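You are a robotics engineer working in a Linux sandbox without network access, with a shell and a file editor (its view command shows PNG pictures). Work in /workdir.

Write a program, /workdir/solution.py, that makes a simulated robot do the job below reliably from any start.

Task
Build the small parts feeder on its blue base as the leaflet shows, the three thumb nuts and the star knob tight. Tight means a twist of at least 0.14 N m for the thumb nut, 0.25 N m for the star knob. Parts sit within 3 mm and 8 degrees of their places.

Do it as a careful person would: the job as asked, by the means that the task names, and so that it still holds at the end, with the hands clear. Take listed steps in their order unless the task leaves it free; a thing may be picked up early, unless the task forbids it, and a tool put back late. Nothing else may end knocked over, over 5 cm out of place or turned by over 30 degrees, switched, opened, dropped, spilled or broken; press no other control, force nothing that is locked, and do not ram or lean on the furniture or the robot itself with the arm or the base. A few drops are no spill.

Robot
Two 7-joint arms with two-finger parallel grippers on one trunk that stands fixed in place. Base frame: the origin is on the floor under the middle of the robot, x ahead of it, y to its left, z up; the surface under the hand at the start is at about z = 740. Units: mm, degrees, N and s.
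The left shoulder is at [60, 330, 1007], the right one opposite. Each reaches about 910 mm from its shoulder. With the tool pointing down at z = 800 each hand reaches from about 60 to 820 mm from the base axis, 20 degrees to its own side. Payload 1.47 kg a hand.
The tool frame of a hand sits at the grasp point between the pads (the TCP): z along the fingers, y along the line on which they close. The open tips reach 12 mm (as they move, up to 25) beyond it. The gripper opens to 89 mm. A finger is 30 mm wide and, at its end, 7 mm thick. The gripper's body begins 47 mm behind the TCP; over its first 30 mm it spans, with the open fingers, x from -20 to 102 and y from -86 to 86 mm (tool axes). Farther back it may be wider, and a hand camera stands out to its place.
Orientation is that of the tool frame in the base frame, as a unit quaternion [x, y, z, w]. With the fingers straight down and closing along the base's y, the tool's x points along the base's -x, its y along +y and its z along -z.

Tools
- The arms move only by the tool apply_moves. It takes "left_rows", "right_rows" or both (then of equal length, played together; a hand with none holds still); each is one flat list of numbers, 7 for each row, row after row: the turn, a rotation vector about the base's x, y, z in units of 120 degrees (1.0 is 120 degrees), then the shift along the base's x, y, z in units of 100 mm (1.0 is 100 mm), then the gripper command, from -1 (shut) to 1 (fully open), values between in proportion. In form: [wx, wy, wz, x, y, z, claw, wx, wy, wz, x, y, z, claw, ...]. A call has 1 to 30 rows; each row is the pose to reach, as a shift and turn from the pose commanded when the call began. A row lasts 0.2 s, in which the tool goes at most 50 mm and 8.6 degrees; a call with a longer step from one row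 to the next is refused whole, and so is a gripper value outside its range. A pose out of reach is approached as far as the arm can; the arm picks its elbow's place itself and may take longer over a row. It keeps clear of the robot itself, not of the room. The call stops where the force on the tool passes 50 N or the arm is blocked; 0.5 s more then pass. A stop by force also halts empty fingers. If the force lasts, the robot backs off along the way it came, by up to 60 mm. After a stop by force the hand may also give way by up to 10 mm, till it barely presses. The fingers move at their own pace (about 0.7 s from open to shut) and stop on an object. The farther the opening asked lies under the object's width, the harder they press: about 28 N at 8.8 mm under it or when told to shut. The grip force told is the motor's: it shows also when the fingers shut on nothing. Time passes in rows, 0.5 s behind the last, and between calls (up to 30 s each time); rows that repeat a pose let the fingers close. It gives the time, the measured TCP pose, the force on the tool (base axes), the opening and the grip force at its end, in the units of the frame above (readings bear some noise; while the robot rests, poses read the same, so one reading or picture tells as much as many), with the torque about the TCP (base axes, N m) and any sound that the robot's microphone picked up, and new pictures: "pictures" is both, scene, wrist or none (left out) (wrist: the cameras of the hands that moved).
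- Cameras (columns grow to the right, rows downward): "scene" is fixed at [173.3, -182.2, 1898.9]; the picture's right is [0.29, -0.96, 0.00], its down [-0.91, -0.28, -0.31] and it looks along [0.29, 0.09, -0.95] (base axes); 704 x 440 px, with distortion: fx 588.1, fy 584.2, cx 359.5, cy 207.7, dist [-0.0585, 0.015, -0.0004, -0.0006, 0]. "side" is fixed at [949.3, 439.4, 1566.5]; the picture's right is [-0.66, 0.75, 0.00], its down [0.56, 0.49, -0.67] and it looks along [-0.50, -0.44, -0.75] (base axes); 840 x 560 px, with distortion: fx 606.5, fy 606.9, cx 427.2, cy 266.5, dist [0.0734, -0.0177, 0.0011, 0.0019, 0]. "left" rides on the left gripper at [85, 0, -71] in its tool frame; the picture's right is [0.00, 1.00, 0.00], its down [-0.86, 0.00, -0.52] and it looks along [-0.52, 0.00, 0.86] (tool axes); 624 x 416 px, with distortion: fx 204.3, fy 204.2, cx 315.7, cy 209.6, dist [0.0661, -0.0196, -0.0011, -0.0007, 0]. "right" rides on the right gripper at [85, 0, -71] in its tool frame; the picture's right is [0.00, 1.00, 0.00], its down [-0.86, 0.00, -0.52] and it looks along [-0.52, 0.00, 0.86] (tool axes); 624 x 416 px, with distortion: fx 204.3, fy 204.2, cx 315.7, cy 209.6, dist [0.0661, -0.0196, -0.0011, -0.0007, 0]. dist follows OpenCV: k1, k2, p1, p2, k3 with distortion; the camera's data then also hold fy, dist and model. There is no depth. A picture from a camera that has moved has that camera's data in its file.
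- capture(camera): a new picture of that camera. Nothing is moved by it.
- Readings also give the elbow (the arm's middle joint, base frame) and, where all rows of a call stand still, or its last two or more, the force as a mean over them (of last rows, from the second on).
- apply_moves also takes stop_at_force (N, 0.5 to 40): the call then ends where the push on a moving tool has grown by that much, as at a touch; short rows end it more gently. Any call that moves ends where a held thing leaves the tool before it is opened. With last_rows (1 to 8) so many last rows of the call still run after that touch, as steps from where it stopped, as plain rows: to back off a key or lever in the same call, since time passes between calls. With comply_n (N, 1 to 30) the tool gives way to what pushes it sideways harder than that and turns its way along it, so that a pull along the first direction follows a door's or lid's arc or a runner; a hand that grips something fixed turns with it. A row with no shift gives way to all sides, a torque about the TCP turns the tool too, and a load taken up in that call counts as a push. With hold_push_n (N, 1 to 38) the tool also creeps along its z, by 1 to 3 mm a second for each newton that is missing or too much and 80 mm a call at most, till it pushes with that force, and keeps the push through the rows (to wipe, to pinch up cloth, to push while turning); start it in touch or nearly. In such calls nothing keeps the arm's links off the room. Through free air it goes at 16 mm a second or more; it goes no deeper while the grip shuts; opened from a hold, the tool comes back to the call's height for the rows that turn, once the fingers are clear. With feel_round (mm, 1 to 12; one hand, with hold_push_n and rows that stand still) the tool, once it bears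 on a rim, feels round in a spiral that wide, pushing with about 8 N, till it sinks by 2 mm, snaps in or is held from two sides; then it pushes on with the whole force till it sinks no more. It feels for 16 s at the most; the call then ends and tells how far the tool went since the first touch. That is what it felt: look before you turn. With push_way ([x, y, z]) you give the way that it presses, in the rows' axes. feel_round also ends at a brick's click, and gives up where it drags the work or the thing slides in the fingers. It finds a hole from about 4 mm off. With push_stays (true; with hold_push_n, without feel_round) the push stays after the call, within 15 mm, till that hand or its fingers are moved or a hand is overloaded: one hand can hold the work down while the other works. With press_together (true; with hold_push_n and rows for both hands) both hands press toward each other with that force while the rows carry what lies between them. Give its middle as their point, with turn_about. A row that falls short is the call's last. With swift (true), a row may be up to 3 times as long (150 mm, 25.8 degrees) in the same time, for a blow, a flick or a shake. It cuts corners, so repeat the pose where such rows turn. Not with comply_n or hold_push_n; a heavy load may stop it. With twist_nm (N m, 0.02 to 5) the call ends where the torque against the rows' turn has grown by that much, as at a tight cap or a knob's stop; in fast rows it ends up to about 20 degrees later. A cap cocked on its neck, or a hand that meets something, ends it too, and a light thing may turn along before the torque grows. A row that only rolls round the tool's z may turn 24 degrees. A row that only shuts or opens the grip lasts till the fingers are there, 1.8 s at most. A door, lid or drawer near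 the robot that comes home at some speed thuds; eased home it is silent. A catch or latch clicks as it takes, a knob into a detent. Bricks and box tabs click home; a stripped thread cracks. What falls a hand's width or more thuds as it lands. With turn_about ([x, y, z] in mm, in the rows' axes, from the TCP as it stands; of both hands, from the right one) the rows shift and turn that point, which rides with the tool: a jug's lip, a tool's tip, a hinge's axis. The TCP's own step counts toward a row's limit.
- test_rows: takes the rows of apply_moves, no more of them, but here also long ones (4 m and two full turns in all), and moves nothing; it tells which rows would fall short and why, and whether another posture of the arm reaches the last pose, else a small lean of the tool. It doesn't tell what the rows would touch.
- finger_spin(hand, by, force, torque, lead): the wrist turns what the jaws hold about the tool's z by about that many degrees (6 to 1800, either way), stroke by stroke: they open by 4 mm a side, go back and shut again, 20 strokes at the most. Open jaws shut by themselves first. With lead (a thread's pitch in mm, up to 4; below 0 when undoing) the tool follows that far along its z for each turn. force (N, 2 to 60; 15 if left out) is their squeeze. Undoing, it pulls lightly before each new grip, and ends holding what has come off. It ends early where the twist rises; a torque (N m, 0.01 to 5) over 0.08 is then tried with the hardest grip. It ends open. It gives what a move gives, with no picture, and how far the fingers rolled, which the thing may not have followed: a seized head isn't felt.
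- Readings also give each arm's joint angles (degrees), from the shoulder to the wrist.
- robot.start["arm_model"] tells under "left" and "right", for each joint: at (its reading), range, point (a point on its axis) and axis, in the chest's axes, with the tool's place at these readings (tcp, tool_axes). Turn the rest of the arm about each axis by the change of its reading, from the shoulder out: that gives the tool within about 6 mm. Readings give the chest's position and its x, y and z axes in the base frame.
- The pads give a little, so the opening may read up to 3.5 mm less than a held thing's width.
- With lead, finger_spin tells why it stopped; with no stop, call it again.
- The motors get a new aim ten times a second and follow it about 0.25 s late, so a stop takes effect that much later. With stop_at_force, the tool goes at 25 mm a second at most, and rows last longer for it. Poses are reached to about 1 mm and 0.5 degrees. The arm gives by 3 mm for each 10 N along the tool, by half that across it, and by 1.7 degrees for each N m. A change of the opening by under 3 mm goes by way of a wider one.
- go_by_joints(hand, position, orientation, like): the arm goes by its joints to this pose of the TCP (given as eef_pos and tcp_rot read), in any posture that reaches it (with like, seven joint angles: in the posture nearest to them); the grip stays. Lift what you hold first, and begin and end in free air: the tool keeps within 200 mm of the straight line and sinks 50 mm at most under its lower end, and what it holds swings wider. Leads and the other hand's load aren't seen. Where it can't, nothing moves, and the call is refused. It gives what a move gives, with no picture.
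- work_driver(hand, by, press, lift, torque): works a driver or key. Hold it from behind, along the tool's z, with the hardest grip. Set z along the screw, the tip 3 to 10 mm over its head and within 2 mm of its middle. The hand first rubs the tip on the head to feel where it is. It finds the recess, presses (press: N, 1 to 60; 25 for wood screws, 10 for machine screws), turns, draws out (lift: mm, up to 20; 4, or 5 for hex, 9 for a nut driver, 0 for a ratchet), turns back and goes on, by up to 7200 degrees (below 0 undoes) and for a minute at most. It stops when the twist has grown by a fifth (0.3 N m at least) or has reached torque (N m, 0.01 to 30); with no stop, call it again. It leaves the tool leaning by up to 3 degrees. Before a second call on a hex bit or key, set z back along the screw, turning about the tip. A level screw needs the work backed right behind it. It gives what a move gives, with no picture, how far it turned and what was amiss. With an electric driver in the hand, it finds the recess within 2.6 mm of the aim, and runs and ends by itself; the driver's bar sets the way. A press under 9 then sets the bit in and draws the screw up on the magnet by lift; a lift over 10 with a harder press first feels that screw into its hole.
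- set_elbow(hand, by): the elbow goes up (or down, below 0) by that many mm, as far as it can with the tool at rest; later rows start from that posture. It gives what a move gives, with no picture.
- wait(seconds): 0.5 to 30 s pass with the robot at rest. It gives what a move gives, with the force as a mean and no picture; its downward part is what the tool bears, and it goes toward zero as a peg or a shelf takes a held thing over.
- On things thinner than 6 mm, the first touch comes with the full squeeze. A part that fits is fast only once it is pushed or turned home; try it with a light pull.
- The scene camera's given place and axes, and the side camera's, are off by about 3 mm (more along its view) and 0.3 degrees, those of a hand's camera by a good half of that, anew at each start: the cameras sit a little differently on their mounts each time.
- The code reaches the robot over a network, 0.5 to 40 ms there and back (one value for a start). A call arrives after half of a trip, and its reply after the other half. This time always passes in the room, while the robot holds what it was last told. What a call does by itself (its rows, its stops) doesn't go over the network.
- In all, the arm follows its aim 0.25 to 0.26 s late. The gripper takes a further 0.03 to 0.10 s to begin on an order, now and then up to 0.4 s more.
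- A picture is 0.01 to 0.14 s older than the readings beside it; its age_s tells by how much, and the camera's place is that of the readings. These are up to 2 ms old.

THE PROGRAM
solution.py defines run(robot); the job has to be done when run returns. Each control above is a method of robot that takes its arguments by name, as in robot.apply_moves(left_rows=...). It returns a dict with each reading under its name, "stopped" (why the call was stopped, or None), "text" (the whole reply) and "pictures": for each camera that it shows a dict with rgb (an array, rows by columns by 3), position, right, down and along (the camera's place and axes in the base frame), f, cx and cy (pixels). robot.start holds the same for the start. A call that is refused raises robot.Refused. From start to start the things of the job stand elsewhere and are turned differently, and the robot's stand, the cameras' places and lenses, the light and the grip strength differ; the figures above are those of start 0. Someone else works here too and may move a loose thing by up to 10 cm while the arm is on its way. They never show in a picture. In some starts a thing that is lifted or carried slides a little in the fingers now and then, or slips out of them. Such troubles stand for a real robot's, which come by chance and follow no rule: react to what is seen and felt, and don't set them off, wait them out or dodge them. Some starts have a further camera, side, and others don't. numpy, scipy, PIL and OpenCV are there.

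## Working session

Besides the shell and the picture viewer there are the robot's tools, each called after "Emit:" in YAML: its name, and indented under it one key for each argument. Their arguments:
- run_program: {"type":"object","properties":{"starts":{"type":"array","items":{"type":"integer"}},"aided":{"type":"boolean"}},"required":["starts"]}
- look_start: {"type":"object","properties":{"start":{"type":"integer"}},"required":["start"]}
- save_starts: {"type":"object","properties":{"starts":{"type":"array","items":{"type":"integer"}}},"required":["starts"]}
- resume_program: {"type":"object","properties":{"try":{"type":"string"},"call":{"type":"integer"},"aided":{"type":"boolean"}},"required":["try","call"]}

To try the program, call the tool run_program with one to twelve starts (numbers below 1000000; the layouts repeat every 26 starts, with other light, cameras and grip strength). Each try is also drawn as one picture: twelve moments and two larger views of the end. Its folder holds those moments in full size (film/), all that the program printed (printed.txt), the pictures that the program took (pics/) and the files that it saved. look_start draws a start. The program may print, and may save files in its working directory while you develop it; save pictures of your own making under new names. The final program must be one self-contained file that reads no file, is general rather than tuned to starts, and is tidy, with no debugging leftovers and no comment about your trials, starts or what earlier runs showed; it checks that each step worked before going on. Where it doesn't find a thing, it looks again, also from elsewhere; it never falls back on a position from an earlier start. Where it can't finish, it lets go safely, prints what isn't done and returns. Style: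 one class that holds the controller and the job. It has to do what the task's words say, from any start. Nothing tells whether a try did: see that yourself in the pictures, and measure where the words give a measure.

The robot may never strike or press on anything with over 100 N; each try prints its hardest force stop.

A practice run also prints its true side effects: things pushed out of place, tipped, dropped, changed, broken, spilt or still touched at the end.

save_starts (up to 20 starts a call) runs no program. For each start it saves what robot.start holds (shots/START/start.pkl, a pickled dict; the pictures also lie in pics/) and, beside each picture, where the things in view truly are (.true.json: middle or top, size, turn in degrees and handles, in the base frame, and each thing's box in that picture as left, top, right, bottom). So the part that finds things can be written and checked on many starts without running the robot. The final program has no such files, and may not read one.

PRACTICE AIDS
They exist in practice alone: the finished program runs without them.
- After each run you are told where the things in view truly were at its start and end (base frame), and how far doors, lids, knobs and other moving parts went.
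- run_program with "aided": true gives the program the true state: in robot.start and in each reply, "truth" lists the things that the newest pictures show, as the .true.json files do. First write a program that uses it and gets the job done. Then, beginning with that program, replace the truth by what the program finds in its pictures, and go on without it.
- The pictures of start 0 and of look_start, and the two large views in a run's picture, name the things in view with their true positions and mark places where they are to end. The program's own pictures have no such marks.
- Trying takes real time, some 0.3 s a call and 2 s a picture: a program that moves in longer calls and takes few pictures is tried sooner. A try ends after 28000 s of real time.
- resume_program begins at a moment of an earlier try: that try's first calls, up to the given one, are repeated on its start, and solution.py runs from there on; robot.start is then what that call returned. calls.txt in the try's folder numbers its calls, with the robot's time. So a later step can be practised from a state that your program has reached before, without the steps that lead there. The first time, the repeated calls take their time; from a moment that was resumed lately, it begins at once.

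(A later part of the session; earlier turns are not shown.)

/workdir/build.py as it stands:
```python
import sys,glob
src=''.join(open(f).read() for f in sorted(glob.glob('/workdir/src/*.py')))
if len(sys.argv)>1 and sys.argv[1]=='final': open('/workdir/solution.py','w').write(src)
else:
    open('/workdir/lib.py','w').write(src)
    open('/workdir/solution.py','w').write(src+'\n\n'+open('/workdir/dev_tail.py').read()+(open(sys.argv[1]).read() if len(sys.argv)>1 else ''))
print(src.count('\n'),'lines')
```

Emit:
run_program:
  starts: [119,125,104,106,110,114,123,127]
  aided: false

```text
start 119: the program ran to its end; ended at 1274 s after 875 calls; force stops 0; side effects: none; picture: runs/022_start119/film.png
truly, at the start (base frame, mm): feeder base middle [457.0, -130.0, 757.0], turned -90.0 degrees; magnet coil middle [587.0, -208.0, 773.0], turned -89.0 degrees; spring pack middle [589.0, -68.0, 784.0], turned 134.0 degrees; spring pack middle [256.0, 74.0, 792.0], turned -65.0 degrees; spring pack middle [374.0, -261.0, 759.0], turned -138.0 degrees; drive plate middle [330.0, 250.0, 777.0], turned 136.0 degrees; drive cover middle [573.0, 222.0, 784.0], turned -79.0 degrees; small feeder bowl middle [448.0, -540.0, 762.0], turned -142.0 degrees; centre cone middle [472.0, 41.0, 749.0], turned -168.0 degrees; clamp washer middle [292.0, -305.0, 758.0], turned -90.0 degrees; track wiper middle [230.0, -217.0, 757.0], turned -57.0 degrees; air jet middle [349.0, -308.0, 753.0], turned -93.0 degrees; light gate middle [431.0, -309.0, 765.0], turned 28.0 degrees; thumb nut middle [371.0, 0.0, 747.0], turned -115.0 degrees; thumb nut middle [540.0, 61.0, 747.0], turned 18.0 degrees; thumb nut middle [330.0, -171.0, 755.0], turned 7.0 degrees
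truly, at the end (base frame, mm): feeder base middle [457.0, -130.0, 757.0], turned -90.0 degrees; magnet coil middle [460.0, -129.0, 797.0], turned -90.0 degrees; spring pack middle [514.0, -130.0, 808.0], turned -91.0 degrees; spring pack middle [434.0, -83.0, 808.0], turned 29.0 degrees; spring pack middle [433.0, -176.0, 808.0], turned 149.0 degrees; drive plate middle [460.0, -130.0, 871.0], turned 149.0 degrees; drive cover middle [461.0, -130.0, 808.0], turned -46.0 degrees; small feeder bowl middle [455.0, -134.0, 890.0], turned -91.0 degrees; centre cone middle [461.0, -130.0, 881.0], turned 155.0 degrees; clamp washer middle [459.0, -131.0, 891.0], turned -73.0 degrees; track wiper middle [462.0, -44.0, 909.0], turned 89.0 degrees; air jet middle [390.0, -80.0, 909.0], turned 144.0 degrees; light gate middle [392.0, -177.0, 909.0], turned -146.0 degrees; thumb nut middle [439.0, -80.0, 848.0], turned -143.0 degrees; thumb nut middle [427.0, -173.0, 848.0], turned 29.0 degrees; thumb nut middle [514.0, -137.0, 848.0], turned -47.0 degrees

start 125: the program ran to its end; ended at 1308 s after 887 calls; force stops 0; side effects: none; picture: runs/022_start125/film.png
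truly, at the start (base frame, mm): feeder base middle [511.0, -53.0, 757.0], turned 93.0 degrees; magnet coil middle [560.0, 85.0, 773.0], turned -125.0 degrees; spring pack middle [297.0, 136.0, 792.0], turned -70.0 degrees; spring pack middle [378.0, 1.0, 784.0], turned -72.0 degrees; spring pack middle [485.0, -185.0, 784.0], turned 175.0 degrees; drive plate middle [329.0, 350.0, 777.0], turned -95.0 degrees; drive cover middle [591.0, 332.0, 784.0], turned -27.0 degrees; small feeder bowl middle [556.0, -483.0, 762.0], turned -149.0 degrees; centre cone middle [454.0, 109.0, 749.0], turned 88.0 degrees; clamp washer middle [292.0, -255.0, 758.0], turned -90.0 degrees; track wiper middle [255.0, -376.0, 757.0], turned -95.0 degrees; air jet middle [340.0, -387.0, 757.0], turned -26.0 degrees; light gate middle [360.0, -229.0, 757.0], turned -164.0 degrees; thumb nut middle [293.0, -185.0, 755.0], turned -131.0 degrees; thumb nut middle [237.0, 70.0, 747.0], turned 128.0 degrees; thumb nut middle [253.0, 17.0, 755.0], turned 158.0 degrees
truly, at the end (base frame, mm): feeder base middle [511.0, -53.0, 757.0], turned 93.0 degrees; magnet coil middle [508.0, -53.0, 797.0], turned -87.0 degrees; spring pack middle [533.0, -5.0, 808.0], turned -28.0 degrees; spring pack middle [454.0, -55.0, 808.0], turned 93.0 degrees; spring pack middle [536.0, -99.0, 808.0], turned -148.0 degrees; drive plate middle [508.0, -53.0, 871.0], turned -147.0 degrees; drive cover middle [508.0, -53.0, 808.0], turned -28.0 degrees; small feeder bowl middle [512.0, -48.0, 890.0], turned 94.0 degrees; centre cone middle [508.0, -52.0, 881.0], turned 73.0 degrees; clamp washer middle [507.0, -53.0, 891.0], turned -47.0 degrees; track wiper middle [513.0, -138.0, 909.0], turned -86.0 degrees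; air jet middle [582.0, -98.0, 909.0], turned -31.0 degrees; light gate middle [572.0, -1.0, 909.0], turned 39.0 degrees; thumb nut middle [453.0, -49.0, 848.0], turned -105.0 degrees; thumb nut middle [538.0, -8.0, 848.0], turned 91.0 degrees; thumb nut middle [531.0, -102.0, 848.0], turned -142.0 degrees

start 104: the program ran to its end; ended at 1569 s after 1081 calls; force stops 0; side effects: none; picture: runs/022_start104/film.png
truly, at the start (base frame, mm): feeder base middle [532.0, -67.0, 757.0], turned 3.0 degrees; magnet coil middle [597.0, 72.0, 773.0], turned -1.0 degrees; spring pack middle [380.0, 32.0, 784.0], turned 106.0 degrees; spring pack middle [432.0, -220.0, 792.0], turned -89.0 degrees; spring pack middle [404.0, -172.0, 751.0], turned -75.0 degrees; drive plate middle [336.0, 268.0, 777.0], turned 107.0 degrees; drive cover middle [657.0, 319.0, 784.0], turned -97.0 degrees; small feeder bowl middle [432.0, -464.0, 762.0], turned 115.0 degrees; centre cone middle [439.0, 120.0, 749.0], turned 75.0 degrees; clamp washer middle [292.0, -255.0, 758.0], turned -90.0 degrees; track wiper middle [573.0, -195.0, 757.0], turned -26.0 degrees; air jet middle [417.0, -28.0, 757.0], turned 86.0 degrees; light gate middle [574.0, -305.0, 749.0], turned 3.0 degrees; thumb nut middle [228.0, -50.0, 748.0], turned 12.0 degrees; thumb nut middle [349.0, 125.0, 747.0], turned 64.0 degrees; thumb nut middle [397.0, -129.0, 750.0], turned 92.0 degrees
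truly, at the end (base frame, mm): feeder base middle [532.0, -68.0, 757.0], turned 3.0 degrees; magnet coil middle [532.0, -64.0, 797.0], turned 3.0 degrees; spring pack middle [530.0, -10.0, 808.0], turned 2.0 degrees; spring pack middle [487.0, -93.0, 808.0], turned 122.0 degrees; spring pack middle [580.0, -89.0, 808.0], turned -118.0 degrees; drive plate middle [532.0, -64.0, 871.0], turned 122.0 degrees; drive cover middle [531.0, -63.0, 808.0], turned -162.0 degrees; small feeder bowl middle [536.0, -69.0, 890.0], turned 2.0 degrees; centre cone middle [533.0, -64.0, 881.0], turned 64.0 degrees; clamp washer middle [533.0, -64.0, 891.0], turned -38.0 degrees; track wiper middle [446.0, -66.0, 909.0], turned -178.0 degrees; air jet middle [485.0, -137.0, 909.0], turned -123.0 degrees; light gate middle [582.0, -130.0, 909.0], turned -53.0 degrees; thumb nut middle [577.0, -95.0, 848.0], turned 112.0 degrees; thumb nut middle [536.0, -10.0, 848.0], turned -15.0 degrees; thumb nut middle [483.0, -88.0, 848.0], turned 62.0 degrees

start 106: the program ran to its end; ended at 1354 s after 918 calls; force stops 0; side effects: none; picture: runs/022_start106/film.png
truly, at the start (base frame, mm): feeder base middle [456.0, -80.0, 757.0], turned -90.0 degrees; magnet coil middle [482.0, 192.0, 773.0], turned -67.0 degrees; spring pack middle [322.0, -83.0, 792.0], turned 81.0 degrees; spring pack middle [259.0, -37.0, 792.0], turned -110.0 degrees; spring pack middle [373.0, -386.0, 784.0], turned -16.0 degrees; drive plate middle [341.0, 263.0, 777.0], turned -5.0 degrees; drive cover middle [617.0, 282.0, 784.0], turned 93.0 degrees; small feeder bowl middle [576.0, -474.0, 762.0], turned -58.0 degrees; centre cone middle [459.0, 74.0, 749.0], turned 114.0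 degrees; clamp washer middle [292.0, -255.0, 758.0], turned -90.0 degrees; track wiper middle [325.0, -169.0, 765.0], turned 131.0 degrees; air jet middle [237.0, -250.0, 757.0], turned -165.0 degrees; light gate middle [579.0, 27.0, 757.0], turned -101.0 degrees; thumb nut middle [227.0, -189.0, 748.0], turned -120.0 degrees; thumb nut middle [596.0, -153.0, 747.0], turned 10.0 degrees; thumb nut middle [293.0, -333.0, 747.0], turned -18.0 degrees
truly, at the end (base frame, mm): feeder base middle [457.0, -80.0, 757.0], turned -90.0 degrees; magnet coil middle [460.0, -80.0, 797.0], turned -90.0 degrees; spring pack middle [514.0, -80.0, 808.0], turned -90.0 degrees; spring pack middle [433.0, -33.0, 808.0], turned 29.0 degrees; spring pack middle [433.0, -127.0, 808.0], turned 149.0 degrees; drive plate middle [460.0, -80.0, 871.0], turned -90.0 degrees; drive cover middle [460.0, -79.0, 808.0], turned 51.0 degrees; small feeder bowl middle [456.0, -83.0, 890.0], turned -89.0 degrees; centre cone middle [460.0, -79.0, 881.0], turned 80.0 degrees; clamp washer middle [461.0, -79.0, 891.0], turned -69.0 degrees; track wiper middle [460.0, 6.0, 909.0], turned 91.0 degrees; air jet middle [389.0, -31.0, 909.0], turned 146.0 degrees; light gate middle [393.0, -128.0, 909.0], turned -145.0 degrees; thumb nut middle [427.0, -123.0, 848.0], turned -161.0 degrees; thumb nut middle [514.0, -87.0, 848.0], turned 18.0 degrees; thumb nut middle [439.0, -30.0, 848.0], turned 7.0 degrees

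start 110: the program ran to its end; ended at 1351 s after 897 calls; force stops 0; side effects: none; picture: runs/022_start110/film.png
truly, at the start (base frame, mm): feeder base middle [500.0, -130.0, 757.0], turned -89.0 degrees; magnet coil middle [610.0, 109.0, 773.0], turned -46.0 degrees; spring pack middle [538.0, 128.0, 784.0], turned 33.0 degrees; spring pack middle [281.0, -43.0, 784.0], turned -109.0 degrees; spring pack middle [308.0, -184.0, 792.0], turned -96.0 degrees; drive plate middle [430.0, 258.0, 777.0], turned -9.0 degrees; drive cover middle [625.0, 265.0, 784.0], turned 92.0 degrees; small feeder bowl middle [527.0, -529.0, 762.0], turned -119.0 degrees; centre cone middle [520.0, 57.0, 749.0], turned 60.0 degrees; clamp washer middle [342.0, -305.0, 758.0], turned -90.0 degrees; track wiper middle [337.0, -382.0, 749.0], turned 23.0 degrees; air jet middle [499.0, -310.0, 765.0], turned -38.0 degrees; light gate middle [423.0, -290.0, 765.0], turned -6.0 degrees; thumb nut middle [321.0, 206.0, 747.0], turned 15.0 degrees; thumb nut middle [657.0, -58.0, 747.0], turned 8.0 degrees; thumb nut middle [539.0, -11.0, 747.0], turned 108.0 degrees
truly, at the end (base frame, mm): feeder base middle [500.0, -130.0, 757.0], turned -89.0 degrees; magnet coil middle [503.0, -130.0, 797.0], turned -89.0 degrees; spring pack middle [477.0, -177.0, 808.0], turned 150.0 degrees; spring pack middle [477.0, -84.0, 808.0], turned 30.0 degrees; drive plate middle [504.0, -131.0, 871.0], turned -89.0 degrees; drive cover middle [503.0, -130.0, 808.0], turned 71.0 degrees; small feeder bowl middle [499.0, -134.0, 890.0], turned -89.0 degrees; centre cone middle [504.0, -130.0, 881.0], turned 27.0 degrees; clamp washer middle [504.0, -131.0, 891.0],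 turned -52.0 degrees; track wiper middle [503.0, -44.0, 909.0], turned 91.0 degrees; air jet middle [433.0, -82.0, 909.0], turned 146.0 degrees; light gate middle [438.0, -179.0, 909.0], turned -144.0 degrees; thumb nut middle [471.0, -174.0, 848.0], turned -41.0 degrees; thumb nut middle [557.0, -137.0, 848.0], turned -21.0 degrees; thumb nut middle [482.0, -80.0, 848.0], turned -5.0 degrees; star knob middle [504.0, -131.0, 908.0], turned -86.0 degrees

start 114: the program ran to its end; ended at 1874 s after 1248 calls; force stops 0; side effects: none; picture: runs/022_start114/film.png
truly, at the start (base frame, mm): feeder base middle [471.0, -80.0, 757.0], turned -89.0 degrees; magnet coil middle [432.0, 144.0, 773.0], turned 169.0 degrees; spring pack middle [230.0, -130.0, 784.0], turned 132.0 degrees; spring pack middle [431.0, -215.0, 792.0], turned 152.0 degrees; spring pack middle [605.0, -40.0, 784.0], turned 51.0 degrees; drive plate middle [306.0, 209.0, 777.0], turned -170.0 degrees; drive cover middle [527.0, 350.0, 784.0], turned 109.0 degrees; small feeder bowl middle [552.0, -465.0, 762.0], turned 8.0 degrees; centre cone middle [516.0, 88.0, 749.0], turned -15.0 degrees; clamp washer middle [292.0, -255.0, 758.0], turned -90.0 degrees; track wiper middle [250.0, -397.0, 757.0], turned 100.0 degrees; air jet middle [341.0, -230.0, 755.0], turned 61.0 degrees; light gate middle [381.0, -489.0, 757.0], turned 135.0 degrees; thumb nut middle [230.0, -308.0, 748.0], turned -11.0 degrees; thumb nut middle [391.0, 79.0, 747.0], turned -97.0 degrees; thumb nut middle [345.0, -112.0, 747.0], turned 149.0 degrees
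truly, at the end (base frame, mm): feeder base middle [471.0, -80.0, 757.0], turned -89.0 degrees; magnet coil middle [475.0, -80.0, 797.0], turned 91.0 degrees; spring pack middle [448.0, -128.0, 808.0], turned 150.0 degrees; spring pack middle [447.0, -34.0, 808.0], turned 30.0 degrees; spring pack middle [529.0, -80.0, 808.0], turned -89.0 degrees; drive plate middle [474.0, -80.0, 871.0], turned 151.0 degrees; drive cover middle [474.0, -79.0, 808.0], turned 57.0 degrees; small feeder bowl middle [469.0, -84.0, 890.0], turned -90.0 degrees; centre cone middle [474.0, -79.0, 881.0], turned -12.0 degrees; clamp washer middle [474.0, -81.0, 891.0], turned -78.0 degrees; track wiper middle [474.0, 6.0, 909.0], turned 90.0 degrees; air jet middle [403.0, -31.0, 909.0], turned 145.0 degrees; light gate middle [407.0, -128.0, 909.0], turned -145.0 degrees; thumb nut middle [442.0, -124.0, 848.0], turned -4.0 degrees; thumb nut middle [453.0, -31.0, 848.0], turned 93.0 degrees; thumb nut middle [529.0, -86.0, 848.0], turned 57.0 degrees

start 123: the program ran to its end; ended at 1671 s after 1164 calls; force stops 0; side effects: none; picture: runs/022_start123/film.png
truly, at the start (base frame, mm): feeder base middle [665.0, -96.0, 757.0], turned -102.0 degrees; magnet coil middle [806.0, 50.0, 773.0], turned 94.0 degrees; spring pack middle [478.0, 180.0, 784.0], turned -61.0 degrees; spring pack middle [669.0, 108.0, 784.0], turned -96.0 degrees; spring pack middle [633.0, 43.0, 784.0], turned -118.0 degrees; drive plate middle [516.0, 301.0, 777.0], turned -79.0 degrees; drive cover middle [737.0, 334.0, 784.0], turned 67.0 degrees; small feeder bowl middle [597.0, -469.0, 762.0], turned 134.0 degrees; centre cone middle [875.0, 100.0, 749.0], turned 11.0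 degrees; clamp washer middle [492.0, -255.0, 758.0], turned -90.0 degrees; track wiper middle [785.0, -269.0, 765.0], turned 160.0 degrees; air jet middle [805.0, -235.0, 757.0], turned -6.0 degrees; light gate middle [629.0, -252.0, 765.0], turned -39.0 degrees; thumb nut middle [492.0, -146.0, 755.0], turned 54.0 degrees; thumb nut middle [491.0, -70.0, 755.0], turned 0.0 degrees; thumb nut middle [577.0, -241.0, 755.0], turned 154.0 degrees
truly, at the end (base frame, mm): feeder base middle [665.0, -96.0, 757.0], turned -102.0 degrees; magnet coil middle [669.0, -97.0, 797.0], turned 78.0 degrees; spring pack middle [652.0, -46.0, 808.0], turned 17.0 degrees; spring pack middle [721.0, -109.0, 808.0], turned -102.0 degrees; spring pack middle [631.0, -137.0, 808.0], turned 137.0 degrees; drive plate middle [668.0, -98.0, 871.0], turned -102.0 degrees; drive cover middle [668.0, -97.0, 808.0], turned 20.0 degrees; small feeder bowl middle [662.0, -100.0, 890.0], turned -105.0 degrees; centre cone middle [668.0, -97.0, 881.0], turned -74.0 degrees; clamp washer middle [668.0, -98.0, 891.0], turned -118.0 degrees; track wiper middle [690.0, -14.0, 909.0], turned 76.0 degrees; air jet middle [612.0, -31.0, 909.0], turned 130.0 degrees; light gate middle [590.0, -126.0, 909.0], turned -159.0 degrees; thumb nut middle [627.0, -132.0, 848.0], turned -7.0 degrees; thumb nut middle [658.0, -44.0, 848.0], turned -26.0 degrees; thumb nut middle [719.0, -115.0, 848.0], turned -169.0 degrees

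start 127: the program ran to its end; ended at 1929 s after 1323 calls; force stops 0; side effects: none; picture: runs/022_start127/film.png
truly, at the start (base frame, mm): feeder base middle [556.0, 20.0, 757.0], turned -90.0 degrees; magnet coil middle [482.0, 185.0, 773.0], turned 88.0 degrees; spring pack middle [329.0, 8.0, 784.0], turned -81.0 degrees; spring pack middle [428.0, 167.0, 792.0], turned 16.0 degrees; spring pack middle [708.0, -46.0, 784.0], turned 14.0 degrees; drive plate middle [492.0, 334.0, 777.0], turned 71.0 degrees; drive cover middle [700.0, 360.0, 784.0], turned 11.0 degrees; small feeder bowl middle [519.0, -371.0, 762.0], turned 1.0 degrees; centre cone middle [596.0, 190.0, 749.0], turned 63.0 degrees; clamp washer middle [392.0, -155.0, 758.0], turned -90.0 degrees; track wiper middle [471.0, -207.0, 749.0], turned 84.0 degrees; air jet middle [533.0, -88.0, 749.0], turned 135.0 degrees; light gate middle [340.0, -227.0, 753.0], turned -97.0 degrees; thumb nut middle [429.0, 81.0, 755.0], turned -159.0 degrees; thumb nut middle [453.0, -96.0, 747.0], turned 65.0 degrees; thumb nut middle [622.0, -78.0, 748.0], turned 118.0 degrees
truly, at the end (base frame, mm): feeder base middle [557.0, 20.0, 757.0], turned -90.0 degrees; magnet coil middle [560.0, 21.0, 797.0], turned 90.0 degrees; spring pack middle [533.0, -26.0, 808.0], turned 149.0 degrees; spring pack middle [534.0, 67.0, 808.0], turned 29.0 degrees; spring pack middle [614.0, 20.0, 808.0], turned -90.0 degrees; drive plate middle [559.0, 20.0, 871.0], turned 30.0 degrees; drive cover middle [559.0, 21.0, 808.0], turned -38.0 degrees; small feeder bowl middle [555.0, 17.0, 890.0], turned -90.0 degrees; centre cone middle [560.0, 21.0, 881.0], turned 62.0 degrees; clamp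 washer middle [560.0, 21.0, 891.0], turned -54.0 degrees; track wiper middle [560.0, 106.0, 909.0], turned 90.0 degrees; air jet middle [489.0, 70.0, 909.0], turned 145.0 degrees; light gate middle [492.0, -26.0, 909.0], turned -145.0 degrees; thumb nut middle [614.0, 13.0, 848.0], turned -62.0 degrees; thumb nut middle [539.0, 70.0, 848.0], turned 179.0 degrees; thumb nut middle [527.0, -23.0, 848.0], turned -155.0 degrees
```

```bash
cd /workdir; cp solution.py final_022.py; for d in runs/022_*; do echo $d $(ls $d | tr '\n' ' '); cat $d/printed.txt; done; sed -n 1,12p runs/022_start119/calls.txt | cut -c1-300; grep -l -i -E "thud|crack" runs/022_*/calls.txt
```

```text
runs/022_start104 calls.txt film film.png pics printed.txt solution.py
runs/022_start106 calls.txt film film.png pics printed.txt solution.py
runs/022_start110 calls.txt film film.png pics printed.txt solution.py
runs/022_start114 calls.txt film film.png pics printed.txt solution.py
runs/022_start119 calls.txt film film.png pics printed.txt solution.py
runs/022_start123 calls.txt film film.png pics printed.txt solution.py
runs/022_start125 calls.txt film film.png pics printed.txt solution.py
runs/022_start127 calls.txt film film.png pics printed.txt solution.py
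1 3.6 s go_by_joints
2 7.7 s go_by_joints
3 8.4 s apply_moves
4 8.4 s capture
5 10.4 s go_by_joints
6 11.1 s apply_moves
7 11.1 s capture
8 13.4 s go_by_joints
9 14.7 s go_by_joints
10 15.4 s apply_moves
11 15.4 s capture
12 17.4 s go_by_joints
```

View /workdir/runs/022_start119/film.png

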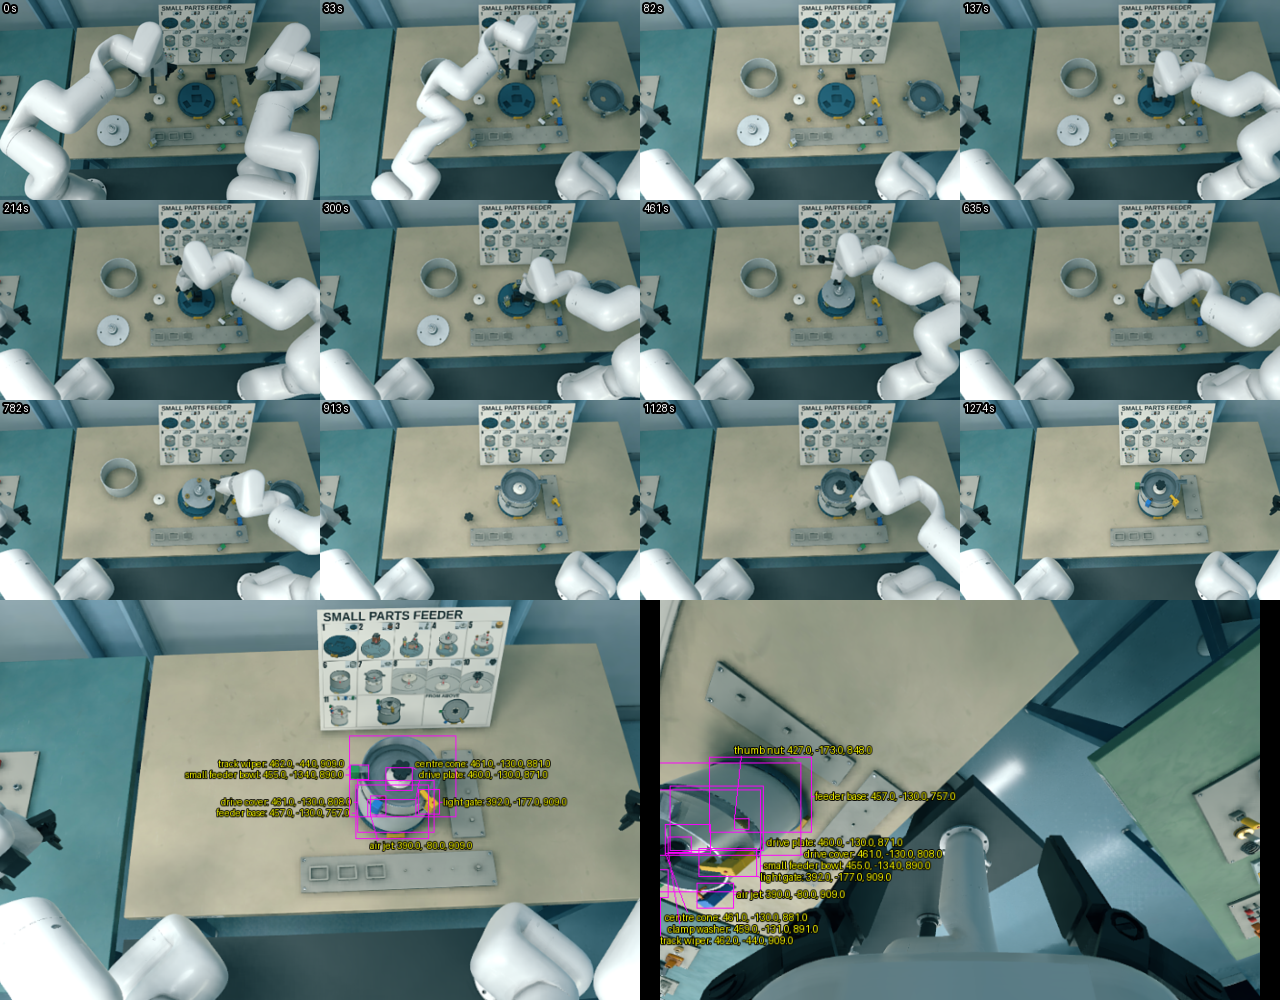

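```bash
cd /workdir && ls runs/022_start119/pics | tail -5; ls runs/022_start119/pics | wc -l; ls runs/022_start119/film; cat > endm.py <<'E'
import sys,glob,cv2,numpy as np
ims=[]
for d in sorted(glob.glob('runs/'+sys.argv[1]+'_*')):
    f=sorted(glob.glob(d+'/pics/*.png')+glob.glob(d+'/pics/*.jpg'),key=lambda s:int(s.split('/')[-1].split('_')[0]))[-1]
    im=cv2.imread(f); im=cv2.resize(im,(624,416))[:, 62:562]
    im=np.ascontiguousarray(im); cv2.putText(im,d.split('start')[1]+' '+f.split('/')[-1],(5,20),0,0.6,(0,0,255),2); ims.append(im)
while len(ims)%4: ims.append(ims[0]*0)
cv2.imwrite('v/end.png',np.vstack([np.hstack(ims[i:i+4]) for i in range(0,len(ims),4)]))
E
python3 endm.py 022
```

```text
926_left.png
929_left.json
929_left.png
932_left.json
932_left.png
318
00_0s.png
01_33s.png
02_82s.png
03_137s.png
04_214s.png
05_300s.png
06_461s.png
07_635s.png
08_782s.png
09_913s.png
10_1128s.png
11_1274s.png
```

View /workdir/v/end.png

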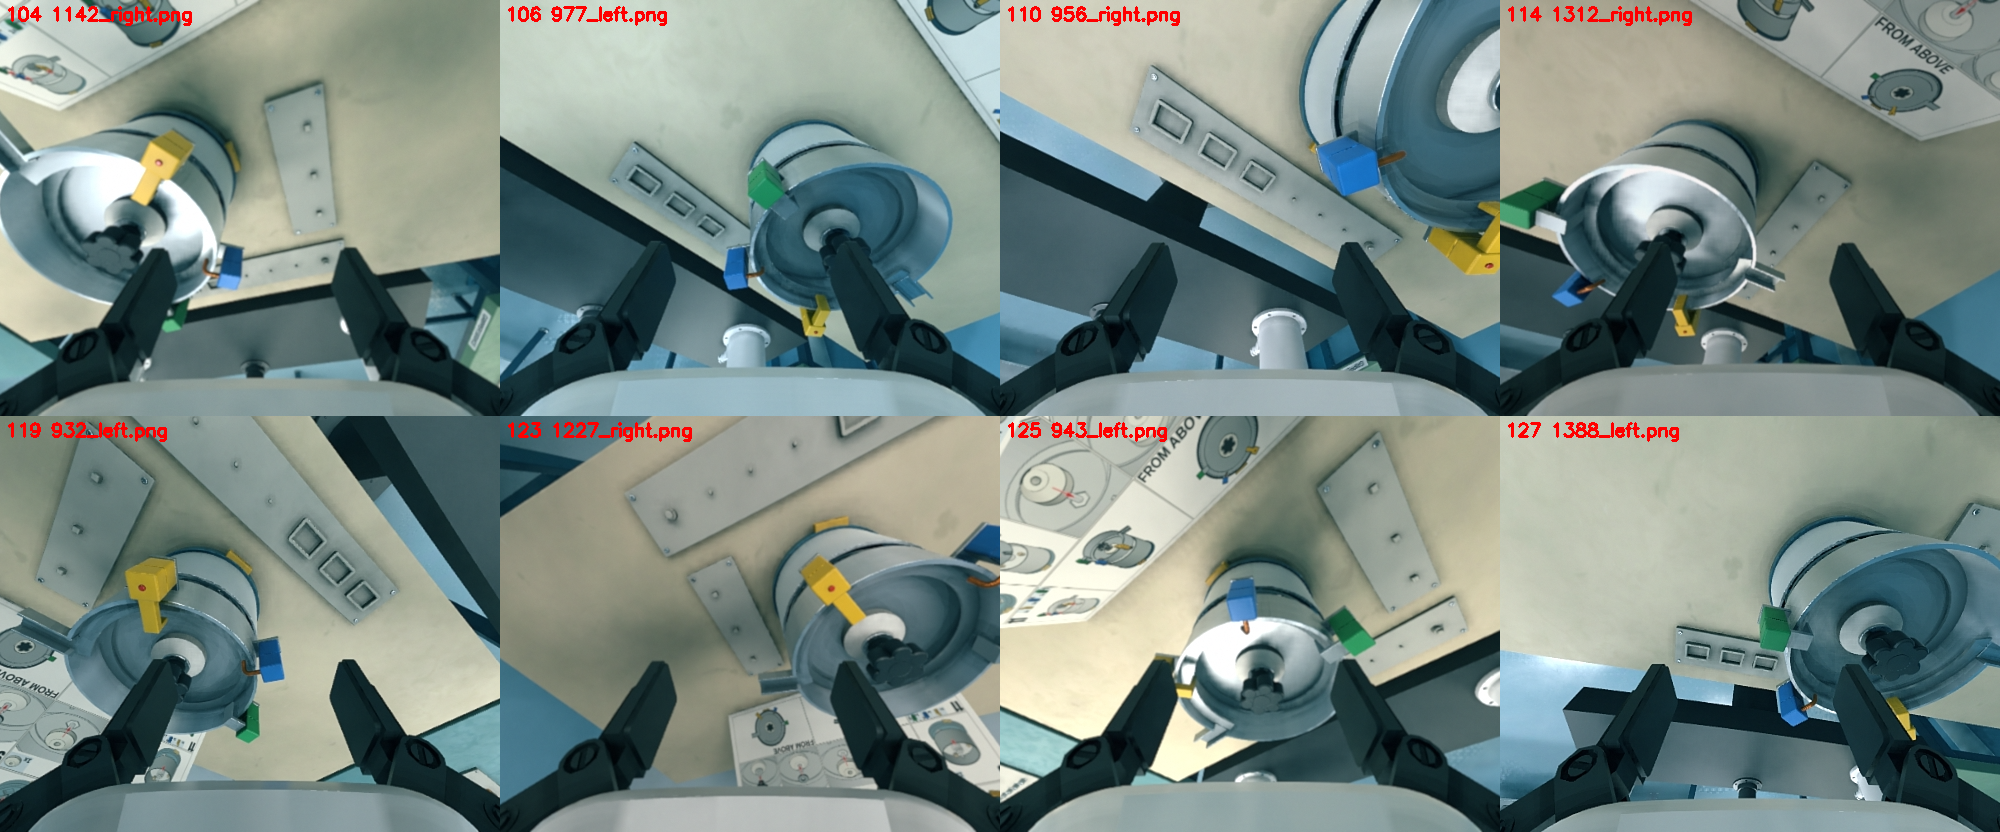

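```bash
cd /workdir && cat q6.py; grep -n "twist_nm" runs/021_start86/trace.txt | grep -v "twist_nm=0.1 " | cut -c1-330 | head -12; grep -n REFUSED runs/021_start93/trace.txt | cut -c1-260 | tail -5; tail -5 runs/021_start93/trace.txt | cut -c1-250; cat runs/021_start93/printed.txt
```

```text
# unexpected motion of things that are not held: q6.py RUN...
from lg import *
for run in sys.argv[1:]:
    L=load(run);prev={};held=None;out=[];tprev={}
    T=open(f'runs/{run}/trace.txt').read().split('\n');ev=[]
    for l in T:
        w=l.split()
        if len(w)>4 and w[2]=='pick': ev.append((int(w[1][1:]),l.split('pick ')[1].split(' True')[0].split(' False')[0]))
    drops=[int(l.split()[1][1:]) for l in T if ' lose ' in l];t=0
    for i,e in enumerate(L):
        t=e['r'].get('t',t)
        cur=[n for j,n in ev if j<=i+8][-2:]
        by={}
        for x in e['r'].get('truth') or []: by.setdefault(x['name'],[]).append(x)
        for n,X in by.items():
            for x in X:
                c=np.array(x['centre']);P=prev.setdefault(n,[])
                k=min(range(len(P)),key=lambda k:norm(P[k][0]-c)) if P else None
                many=n.endswith(('nut','pack'))
                if k is None or many and norm(P[k][0]-c)>25: P.append((c,x['tilt'],i));continue
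                d=norm(P[k][0]-c)
                if (d>2.5 or abs(P[k][1]-x['tilt'])>4) and not any(n.endswith(m) for m in cur) and not any(P[k][2]-1<=j<=i+1 for j in drops):
                    out.append(f"{t:.0f}#{P[k][2]}-{i} {n.split()[-1]} {P[k][0].astype(int)}->{c.astype(int)} t{x['tilt']} while {cur[-1].split()[-1] if cur else ''}")
                P[k]=(c,x['tilt'],i)
    print(run,len(out));print('  '+'\n  '.join(out[:int(os.environ.get('N',10))]))
    del L
102:  461.8 #330    apply_ twist_nm=0.196 [546.0, -79.1, 871.7] F [1.2, 1.1, 0.1] o 19.5 T0.08 g27.7 j47.2 [547.0, -79.0, 848.0] y-169.0 base[([489.0, -73.0], -90.0)]   
103:  470.8 #332    apply_ twist_nm=0.18200000000000002 [546.7, -79.5, 871.5] F [0.9, 0.1, -0.3] o 19.1 T0.12 g27.4 j47.4 [547.0, -79.0, 848.0] y-171.0 base[([489.0, -73.0], -90.0)]   
104:  479.8 #334    apply_ twist_nm=0.168 [547.0, -79.5, 871.5] F [-0.7, 0.2, 0.6] o 19.2 T0.01 g27.8 j27.3 [547.0, -79.0, 848.0] y-172.0 base[([489.0, -73.0], -90.0)] stopped  15 : the torque grew by the amount asked  
136:  621.3 #412    apply_ twist_nm=0.196 [471.8, -22.7, 873.3] F [-0.6, -0.3, -0.3] o 19.3 T0.08 g27.8 j-63.9 [472.0, -22.0, 848.0] y-93.0 base[([489.0, -73.0], -90.0)]   
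137:  630.4 #414    apply_ twist_nm=0.18200000000000002 [471.7, -22.4, 873.5] F [0.8, 0.0, 0.7] o 19.2 T0.09 g28.3 j-63.9 [472.0, -22.0, 848.0] y-95.0 base[([489.0, -73.0], -90.0)]   
138:  638.2 #416    apply_ twist_nm=0.168 [471.8, -22.6, 873.5] F [0.2, 0.5, 0.4] o 19.2 T-0.08 g28.0 j-86.0 [472.0, -23.0, 848.0] y-96.0 base[([489.0, -73.0], -90.0)] stopped  14 : the torque grew by the amount asked  
170:  782.6 #496    apply_ twist_nm=0.196 [460.2, -116.0, 871.7] F [0.3, 0.6, 0.6] o 19.0 T0.08 g27.8 j-12.2 [460.0, -116.0, 848.0] y127.0 base[([489.0, -73.0], -90.0)]   
171:  792.1 #498    apply_ twist_nm=0.18200000000000002 [460.3, -116.3, 871.7] F [-0.1, 0.1, -0.5] o 19.1 T0.1 g27.6 j-12.6 [460.0, -116.0, 848.0] y124.0 base[([489.0, -73.0], -90.0)]   
172:  801.5 #500    apply_ twist_nm=0.168 [460.4, -116.3, 871.5] F [0.0, 0.4, 0.8] o 19.1 T-0.07 g27.9 j-44.1 [460.0, -116.0, 848.0] y124.0 base[([489.0, -73.0], -90.0)] stopped  12 : the torque grew by the amount asked  
256: 1243.6 #809    apply_ twist_nm=0.35 [493.2, -73.1, 932.5] F [0.8, -0.3, 0.8] o 37.8 T-0.15 g27.5 j-11.3 [547.0, -80.0, 848.0] y-172.0 base[([489.0, -73.0], -90.0)] stopped  12 : the torque grew by the amount asked  
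328: 1573.2 #1069 REFUSED go_by_joints it found no way there; nothing moved
329: 1574.9 #1071 REFUSED go_by_joints it found no way there; nothing moved
330: 1574.9 #1071 REFUSED go_by_joints it found no way there; nothing moved
331: 1576.6 #1073 REFUSED go_by_joints it found no way there; nothing moved
332: 1576.6 #1073 REFUSED go_by_joints it found no way there; nothing moved
 1574.9 #1071 REFUSED go_by_joints it found no way there; nothing moved
 1576.6 #1073 REFUSED go_by_joints it found no way there; nothing moved
 1576.6 #1073 REFUSED go_by_joints it found no way there; nothing moved
 1578.3 #1075 travel FAILED [250.0 520.0 1050.0 y45.0 t180.0] (0.4s)
 1578.3 #1075 END
Stopped: the left hand finds no free way back. Not done: track wiper.
t 1578.3 cpu 102 MB 358
```

```bash
cd /workdir; for d in runs/0[12]*; do if [ -f $d/trace.txt ]; then g=$(grep -E "twist_nm=0.19" $d/trace.txt | head -1 | grep -o -E " g[0-9.]+"); s=$(grep -E "twist_nm=0.1[4-9].*torque grew" $d/trace.txt | grep -o -E "twist_nm=0.[0-9]{3}" | cut -d= -f2 | tr '\n' ' '); [ -n "$g" ] && echo "$g $s ${d#runs/}"; fi; done | sort
```

```text
 g0.3  016_start22
 g20.9 0.147  015_start22
 g20.9 0.147 0.147 0.147  019_start69
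 g21.1 0.147  014_start5
 g21.6 0.147 0.147 0.147  018_start41
 g21.8 0.156  014_start11
 g21.9 0.147 0.147 0.147  018_start28
 g22.0 0.147 0.147 0.147  021_start56
 g22.9 0.147  014_start4
 g23.1 0.168 0.168 0.156  021_start53
 g23.5 0.147 0.147 0.147  021_start65
 g24.5 0.156 0.147 0.156  020_start72
 g24.8 0.147 0.147 0.147  020_start60
 g25.1 0.182 0.182 0.182  018_start27
 g25.6 0.147 0.147 0.147  015_start16
 g26.1 0.182 0.168 0.168  020_start63
 g26.3 0.182 0.168 0.182  019_start52
 g26.5 0.147 0.156 0.147  019_start62
 g27.5 0.168  014_start25
 g27.5 0.196 0.182 0.182  018_start46
 g27.6 0.182 0.182 0.196  018_start44
 g27.6 0.196 0.196  015_start17
 g27.6 0.196 0.196 0.196  019_start61
 g27.7 0.156 0.168 0.168  019_start71
 g27.7 0.168  014_start6
 g27.7 0.168 0.168 0.156  015_start23
 g27.7 0.168 0.168 0.168  021_start86
 g27.8 0.168 0.168 0.168  021_start59
 g27.8 0.168 0.182 0.182  020_start77
 g27.8 0.182 0.182 0.182  021_start96
 g27.8 0.182 0.196 0.196  021_start93
 g27.8 0.196 0.196 0.196  018_start36
 g27.8 0.196 0.196 0.196  019_start54
 g27.9 0.156 0.168 0.168  018_start35
 g27.9 0.168 0.168 0.168  019_start74
 g27.9 0.182  014_start8
 g27.9 0.182 0.182 0.182  020_start70
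 g27.9 0.196 0.182 0.182  015_start14
 g27.9 0.196 0.196 0.182  019_start55
 g28.1 0.182 0.182 0.182  020_start58
 g28.1 0.196 0.196  015_start0
 g28.2 0.168 0.156 0.156  021_start64
 g28.2 0.182 0.182 0.182  020_start57
 g28.2 0.196  014_start3
 g28.6 0.196  014_start12
 g28.6 0.196 0.196 0.196  015_start24
```

```bash
cd /workdir && for r in 019_start69 021_start56 020_start60; do echo $r; grep -E "twist_nm|tighten" runs/$r/trace.txt | awk '/tighten/{print ""; next} {match($0,/twist_nm=[0-9.]{3,5}/); a=substr($0,RSTART+9,RLENGTH-9); match($0,/ T-?[0-9.]+/); t=substr($0,RSTART+1,RLENGTH-1); match($0,/ y-?[0-9]+/); y=substr($0,RSTART+1,RLENGTH-1); s=($0~/grew/)?"*":""; if (a!="0.1" || s=="*") printf "%s%s:%s,%s  ", a,s,t,y}'; done; ls runs/019_start69 runs/021_start56; cat resume.py; cat exp_curve.py
```

```text
019_start69
0.1*:T-0.01,y143  0.196:T0.09,y126  0.182:T0.05,y124  0.168:T0.13,y122  0.156:T0.12,y121  0.147*:T-0.04,y121  
0.1*:T-0.03,y85  0.196:T0.05,y82  0.182:T0.07,y80  0.168:T0.09,y79  0.156:T0.11,y77  0.147*:T-0.05,y77  
0.1*:T-0.02,y65  0.196:T0.09,y56  0.182:T0.15,y54  0.168:T0.07,y52  0.156:T0.12,y50  0.147*:T-0.11,y50  
0.1*:T0.0,y78  0.35*:T-0.18,y50  
021_start56
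0.1*:T-0.05,y-74  0.196:T0.13,y-81  0.182:T0.09,y-83  0.168:T0.1,y-85  0.156:T0.13,y-87  0.147*:T-0.1,y-87  
0.1*:T-0.04,y167  0.196:T0.05,y159  0.182:T0.08,y157  0.168:T0.09,y155  0.156:T0.12,y154  0.147*:T-0.04,y153  
0.1*:T-0.06,y-50  0.196:T0.07,y-60  0.182:T0.1,y-62  0.168:T0.06,y-64  0.156:T0.08,y-65  0.147:T0.1,y-67  0.1*:T-0.08,y-67  0.196:T0.04,y-68  0.182:T0.06,y-69  0.168:T0.11,y-70  0.156:T0.08,y-71  0.147:T0.08,y-72  0.1*:T-0.02,y-72  0.196:T0.09,y-72  0.182:T0.11,y-73  0.168:T0.09,y-74  0.156:T0.17,y-74  0.147*:T-0.06,y-74  
0.1*:T-0.05,y154  0.35*:T-0.2,y154  
020_start60
0.1*:T-0.04,y-175  0.196:T0.07,y-179  0.182:T0.12,y179  0.168:T0.13,y177  0.156:T0.13,y176  0.147:T0.1,y175  0.1*:T-0.06,y176  0.196:T0.08,y174  0.182:T0.11,y173  0.168:T0.09,y172  0.156:T0.04,y172  0.147*:T-0.07,y171  
0.1*:T-0.05,y-116  0.196:T0.14,y-118  0.182:T0.13,y-120  0.168:T0.09,y-121  0.156:T0.12,y-123  0.147*:T-0.04,y-123  
0.1*:T0.0,y168  0.196:T0.1,y157  0.182:T0.09,y155  0.168:T0.07,y153  0.156:T0.08,y151  0.147*:T-0.03,y151  
0.1*:T0.0,y173  0.35*:T-0.17,y-123  
runs/019_start69:
calls.txt
film
film.png
log.pkl
pics
printed.txt
solution.py
trace.txt

runs/021_start56:
calls.txt
film
film.png
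log.pkl
pics
printed.txt
solution.py
trace.txt
# python3 resume.py RUN INDEX [extra.py]: dev solution.py that restores the state logged at that capture (resume at call INDEX+1)
import subprocess,sys,base64,zlib,pickle
subprocess.run(['python3','/workdir/build.py'])
from lg import *
L=load(sys.argv[1]);i=int(sys.argv[2]);st=L[i]['state']
if os.environ.get('MOUNTS'): st['mounts']=pickle.load(open(os.environ['MOUNTS'],'rb'))
blob=base64.b64encode(zlib.compress(pickle.dumps(st))).decode()
open('/workdir/solution.py','a').write(f'''
import base64, zlib
STATE = pickle.loads(zlib.decompress(base64.b64decode("{blob}")))
def restore(robot):
    rec = Rec(robot); rec.start = dict(STATE['reading'], pictures=STATE['mounts'])
    b = CUR['b'] = FeederBuilder(rec)
    for k, v in STATE.items():
        if k not in ('things', 'held', 'reading'): setattr(b, k, v)
    b.things = [Record(**t, model=SHAPES[t['name']]) for t in STATE['things']]
    for t in b.things: t.step = None if t.step is None else STEPS[t.step]
    b.base = b.things[0]; b.held = None if STATE['held'] is None else b.things[STATE['held']]
    return b
def run(robot):
    b = restore(robot)
    try: main(b)
    except Exception: say(traceback.format_exc()); print(traceback.format_exc()[-600:])
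    say('END')
def main(b):
    b.survey = lambda: None; b.build()
'''+(open(sys.argv[3]).read() if len(sys.argv)>3 else ''))
print('resume at call',i+1)
def main(b):
    b.reading.update({k: v for k, v in b.robot.r.start.items() if k != 'pictures'})
    b.held = None; b.aim[b.hand] = b.tool(); h = b.hand
    b.claw[h] = 27; b.stay()
    yaw = bearing(b.tool()[:3, 1]) - 90
    tool = pose(614.2, -87.0, 872, yaw=yaw) @ DOWN
    b.swing_to(tool, b.joints())
    def log(tag):
        r = b.reading; L = [x for x in r['truth'] if x['name'].endswith('nut') and x['centre'][2] > 840][0]
        say(tag, 'j', r[h + '_joint angles'][6], 'nut', L['yaw'], 'T', r[h + '_ft_torque'][2], 'F', r[h + '_wrist_force'])
    log('open'); b.set_claw(0); log('shut')
    a = 0
    def go(to, step):
        nonlocal a
        n = int(abs(to - a) / step + .99)
        b.send([tool @ pose(yaw=x) for x in np.linspace(a, to, n + 1)[1:]] + [tool @ pose(yaw=to)] * 3); a = to; log(f'at {to}')
    for to in (-3, -6, -10, -15, -25, -40, -30, -24, -20, -16, -12, -9, -6, -3, 0, 3, 6, 9, 12, 15, 20): go(to, 2)
    for _ in range(2): b.note(b.robot.wait(seconds=5)); log('wait')
    say(b.reading['text'])
    go(45, 1); go(70, 1); go(95, 1)
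    b.set_claw(27); log('open'); b.note(b.robot.wait(seconds=5)); log('wait')
    b.set_claw(0); log('shut')
    for to in (93, 91, 89, 87, 85, 82, 79, 75, 70, 65, 60, 50): go(to, 2)
    b.set_claw(27)
    b.shift((0, 0, 20))
```

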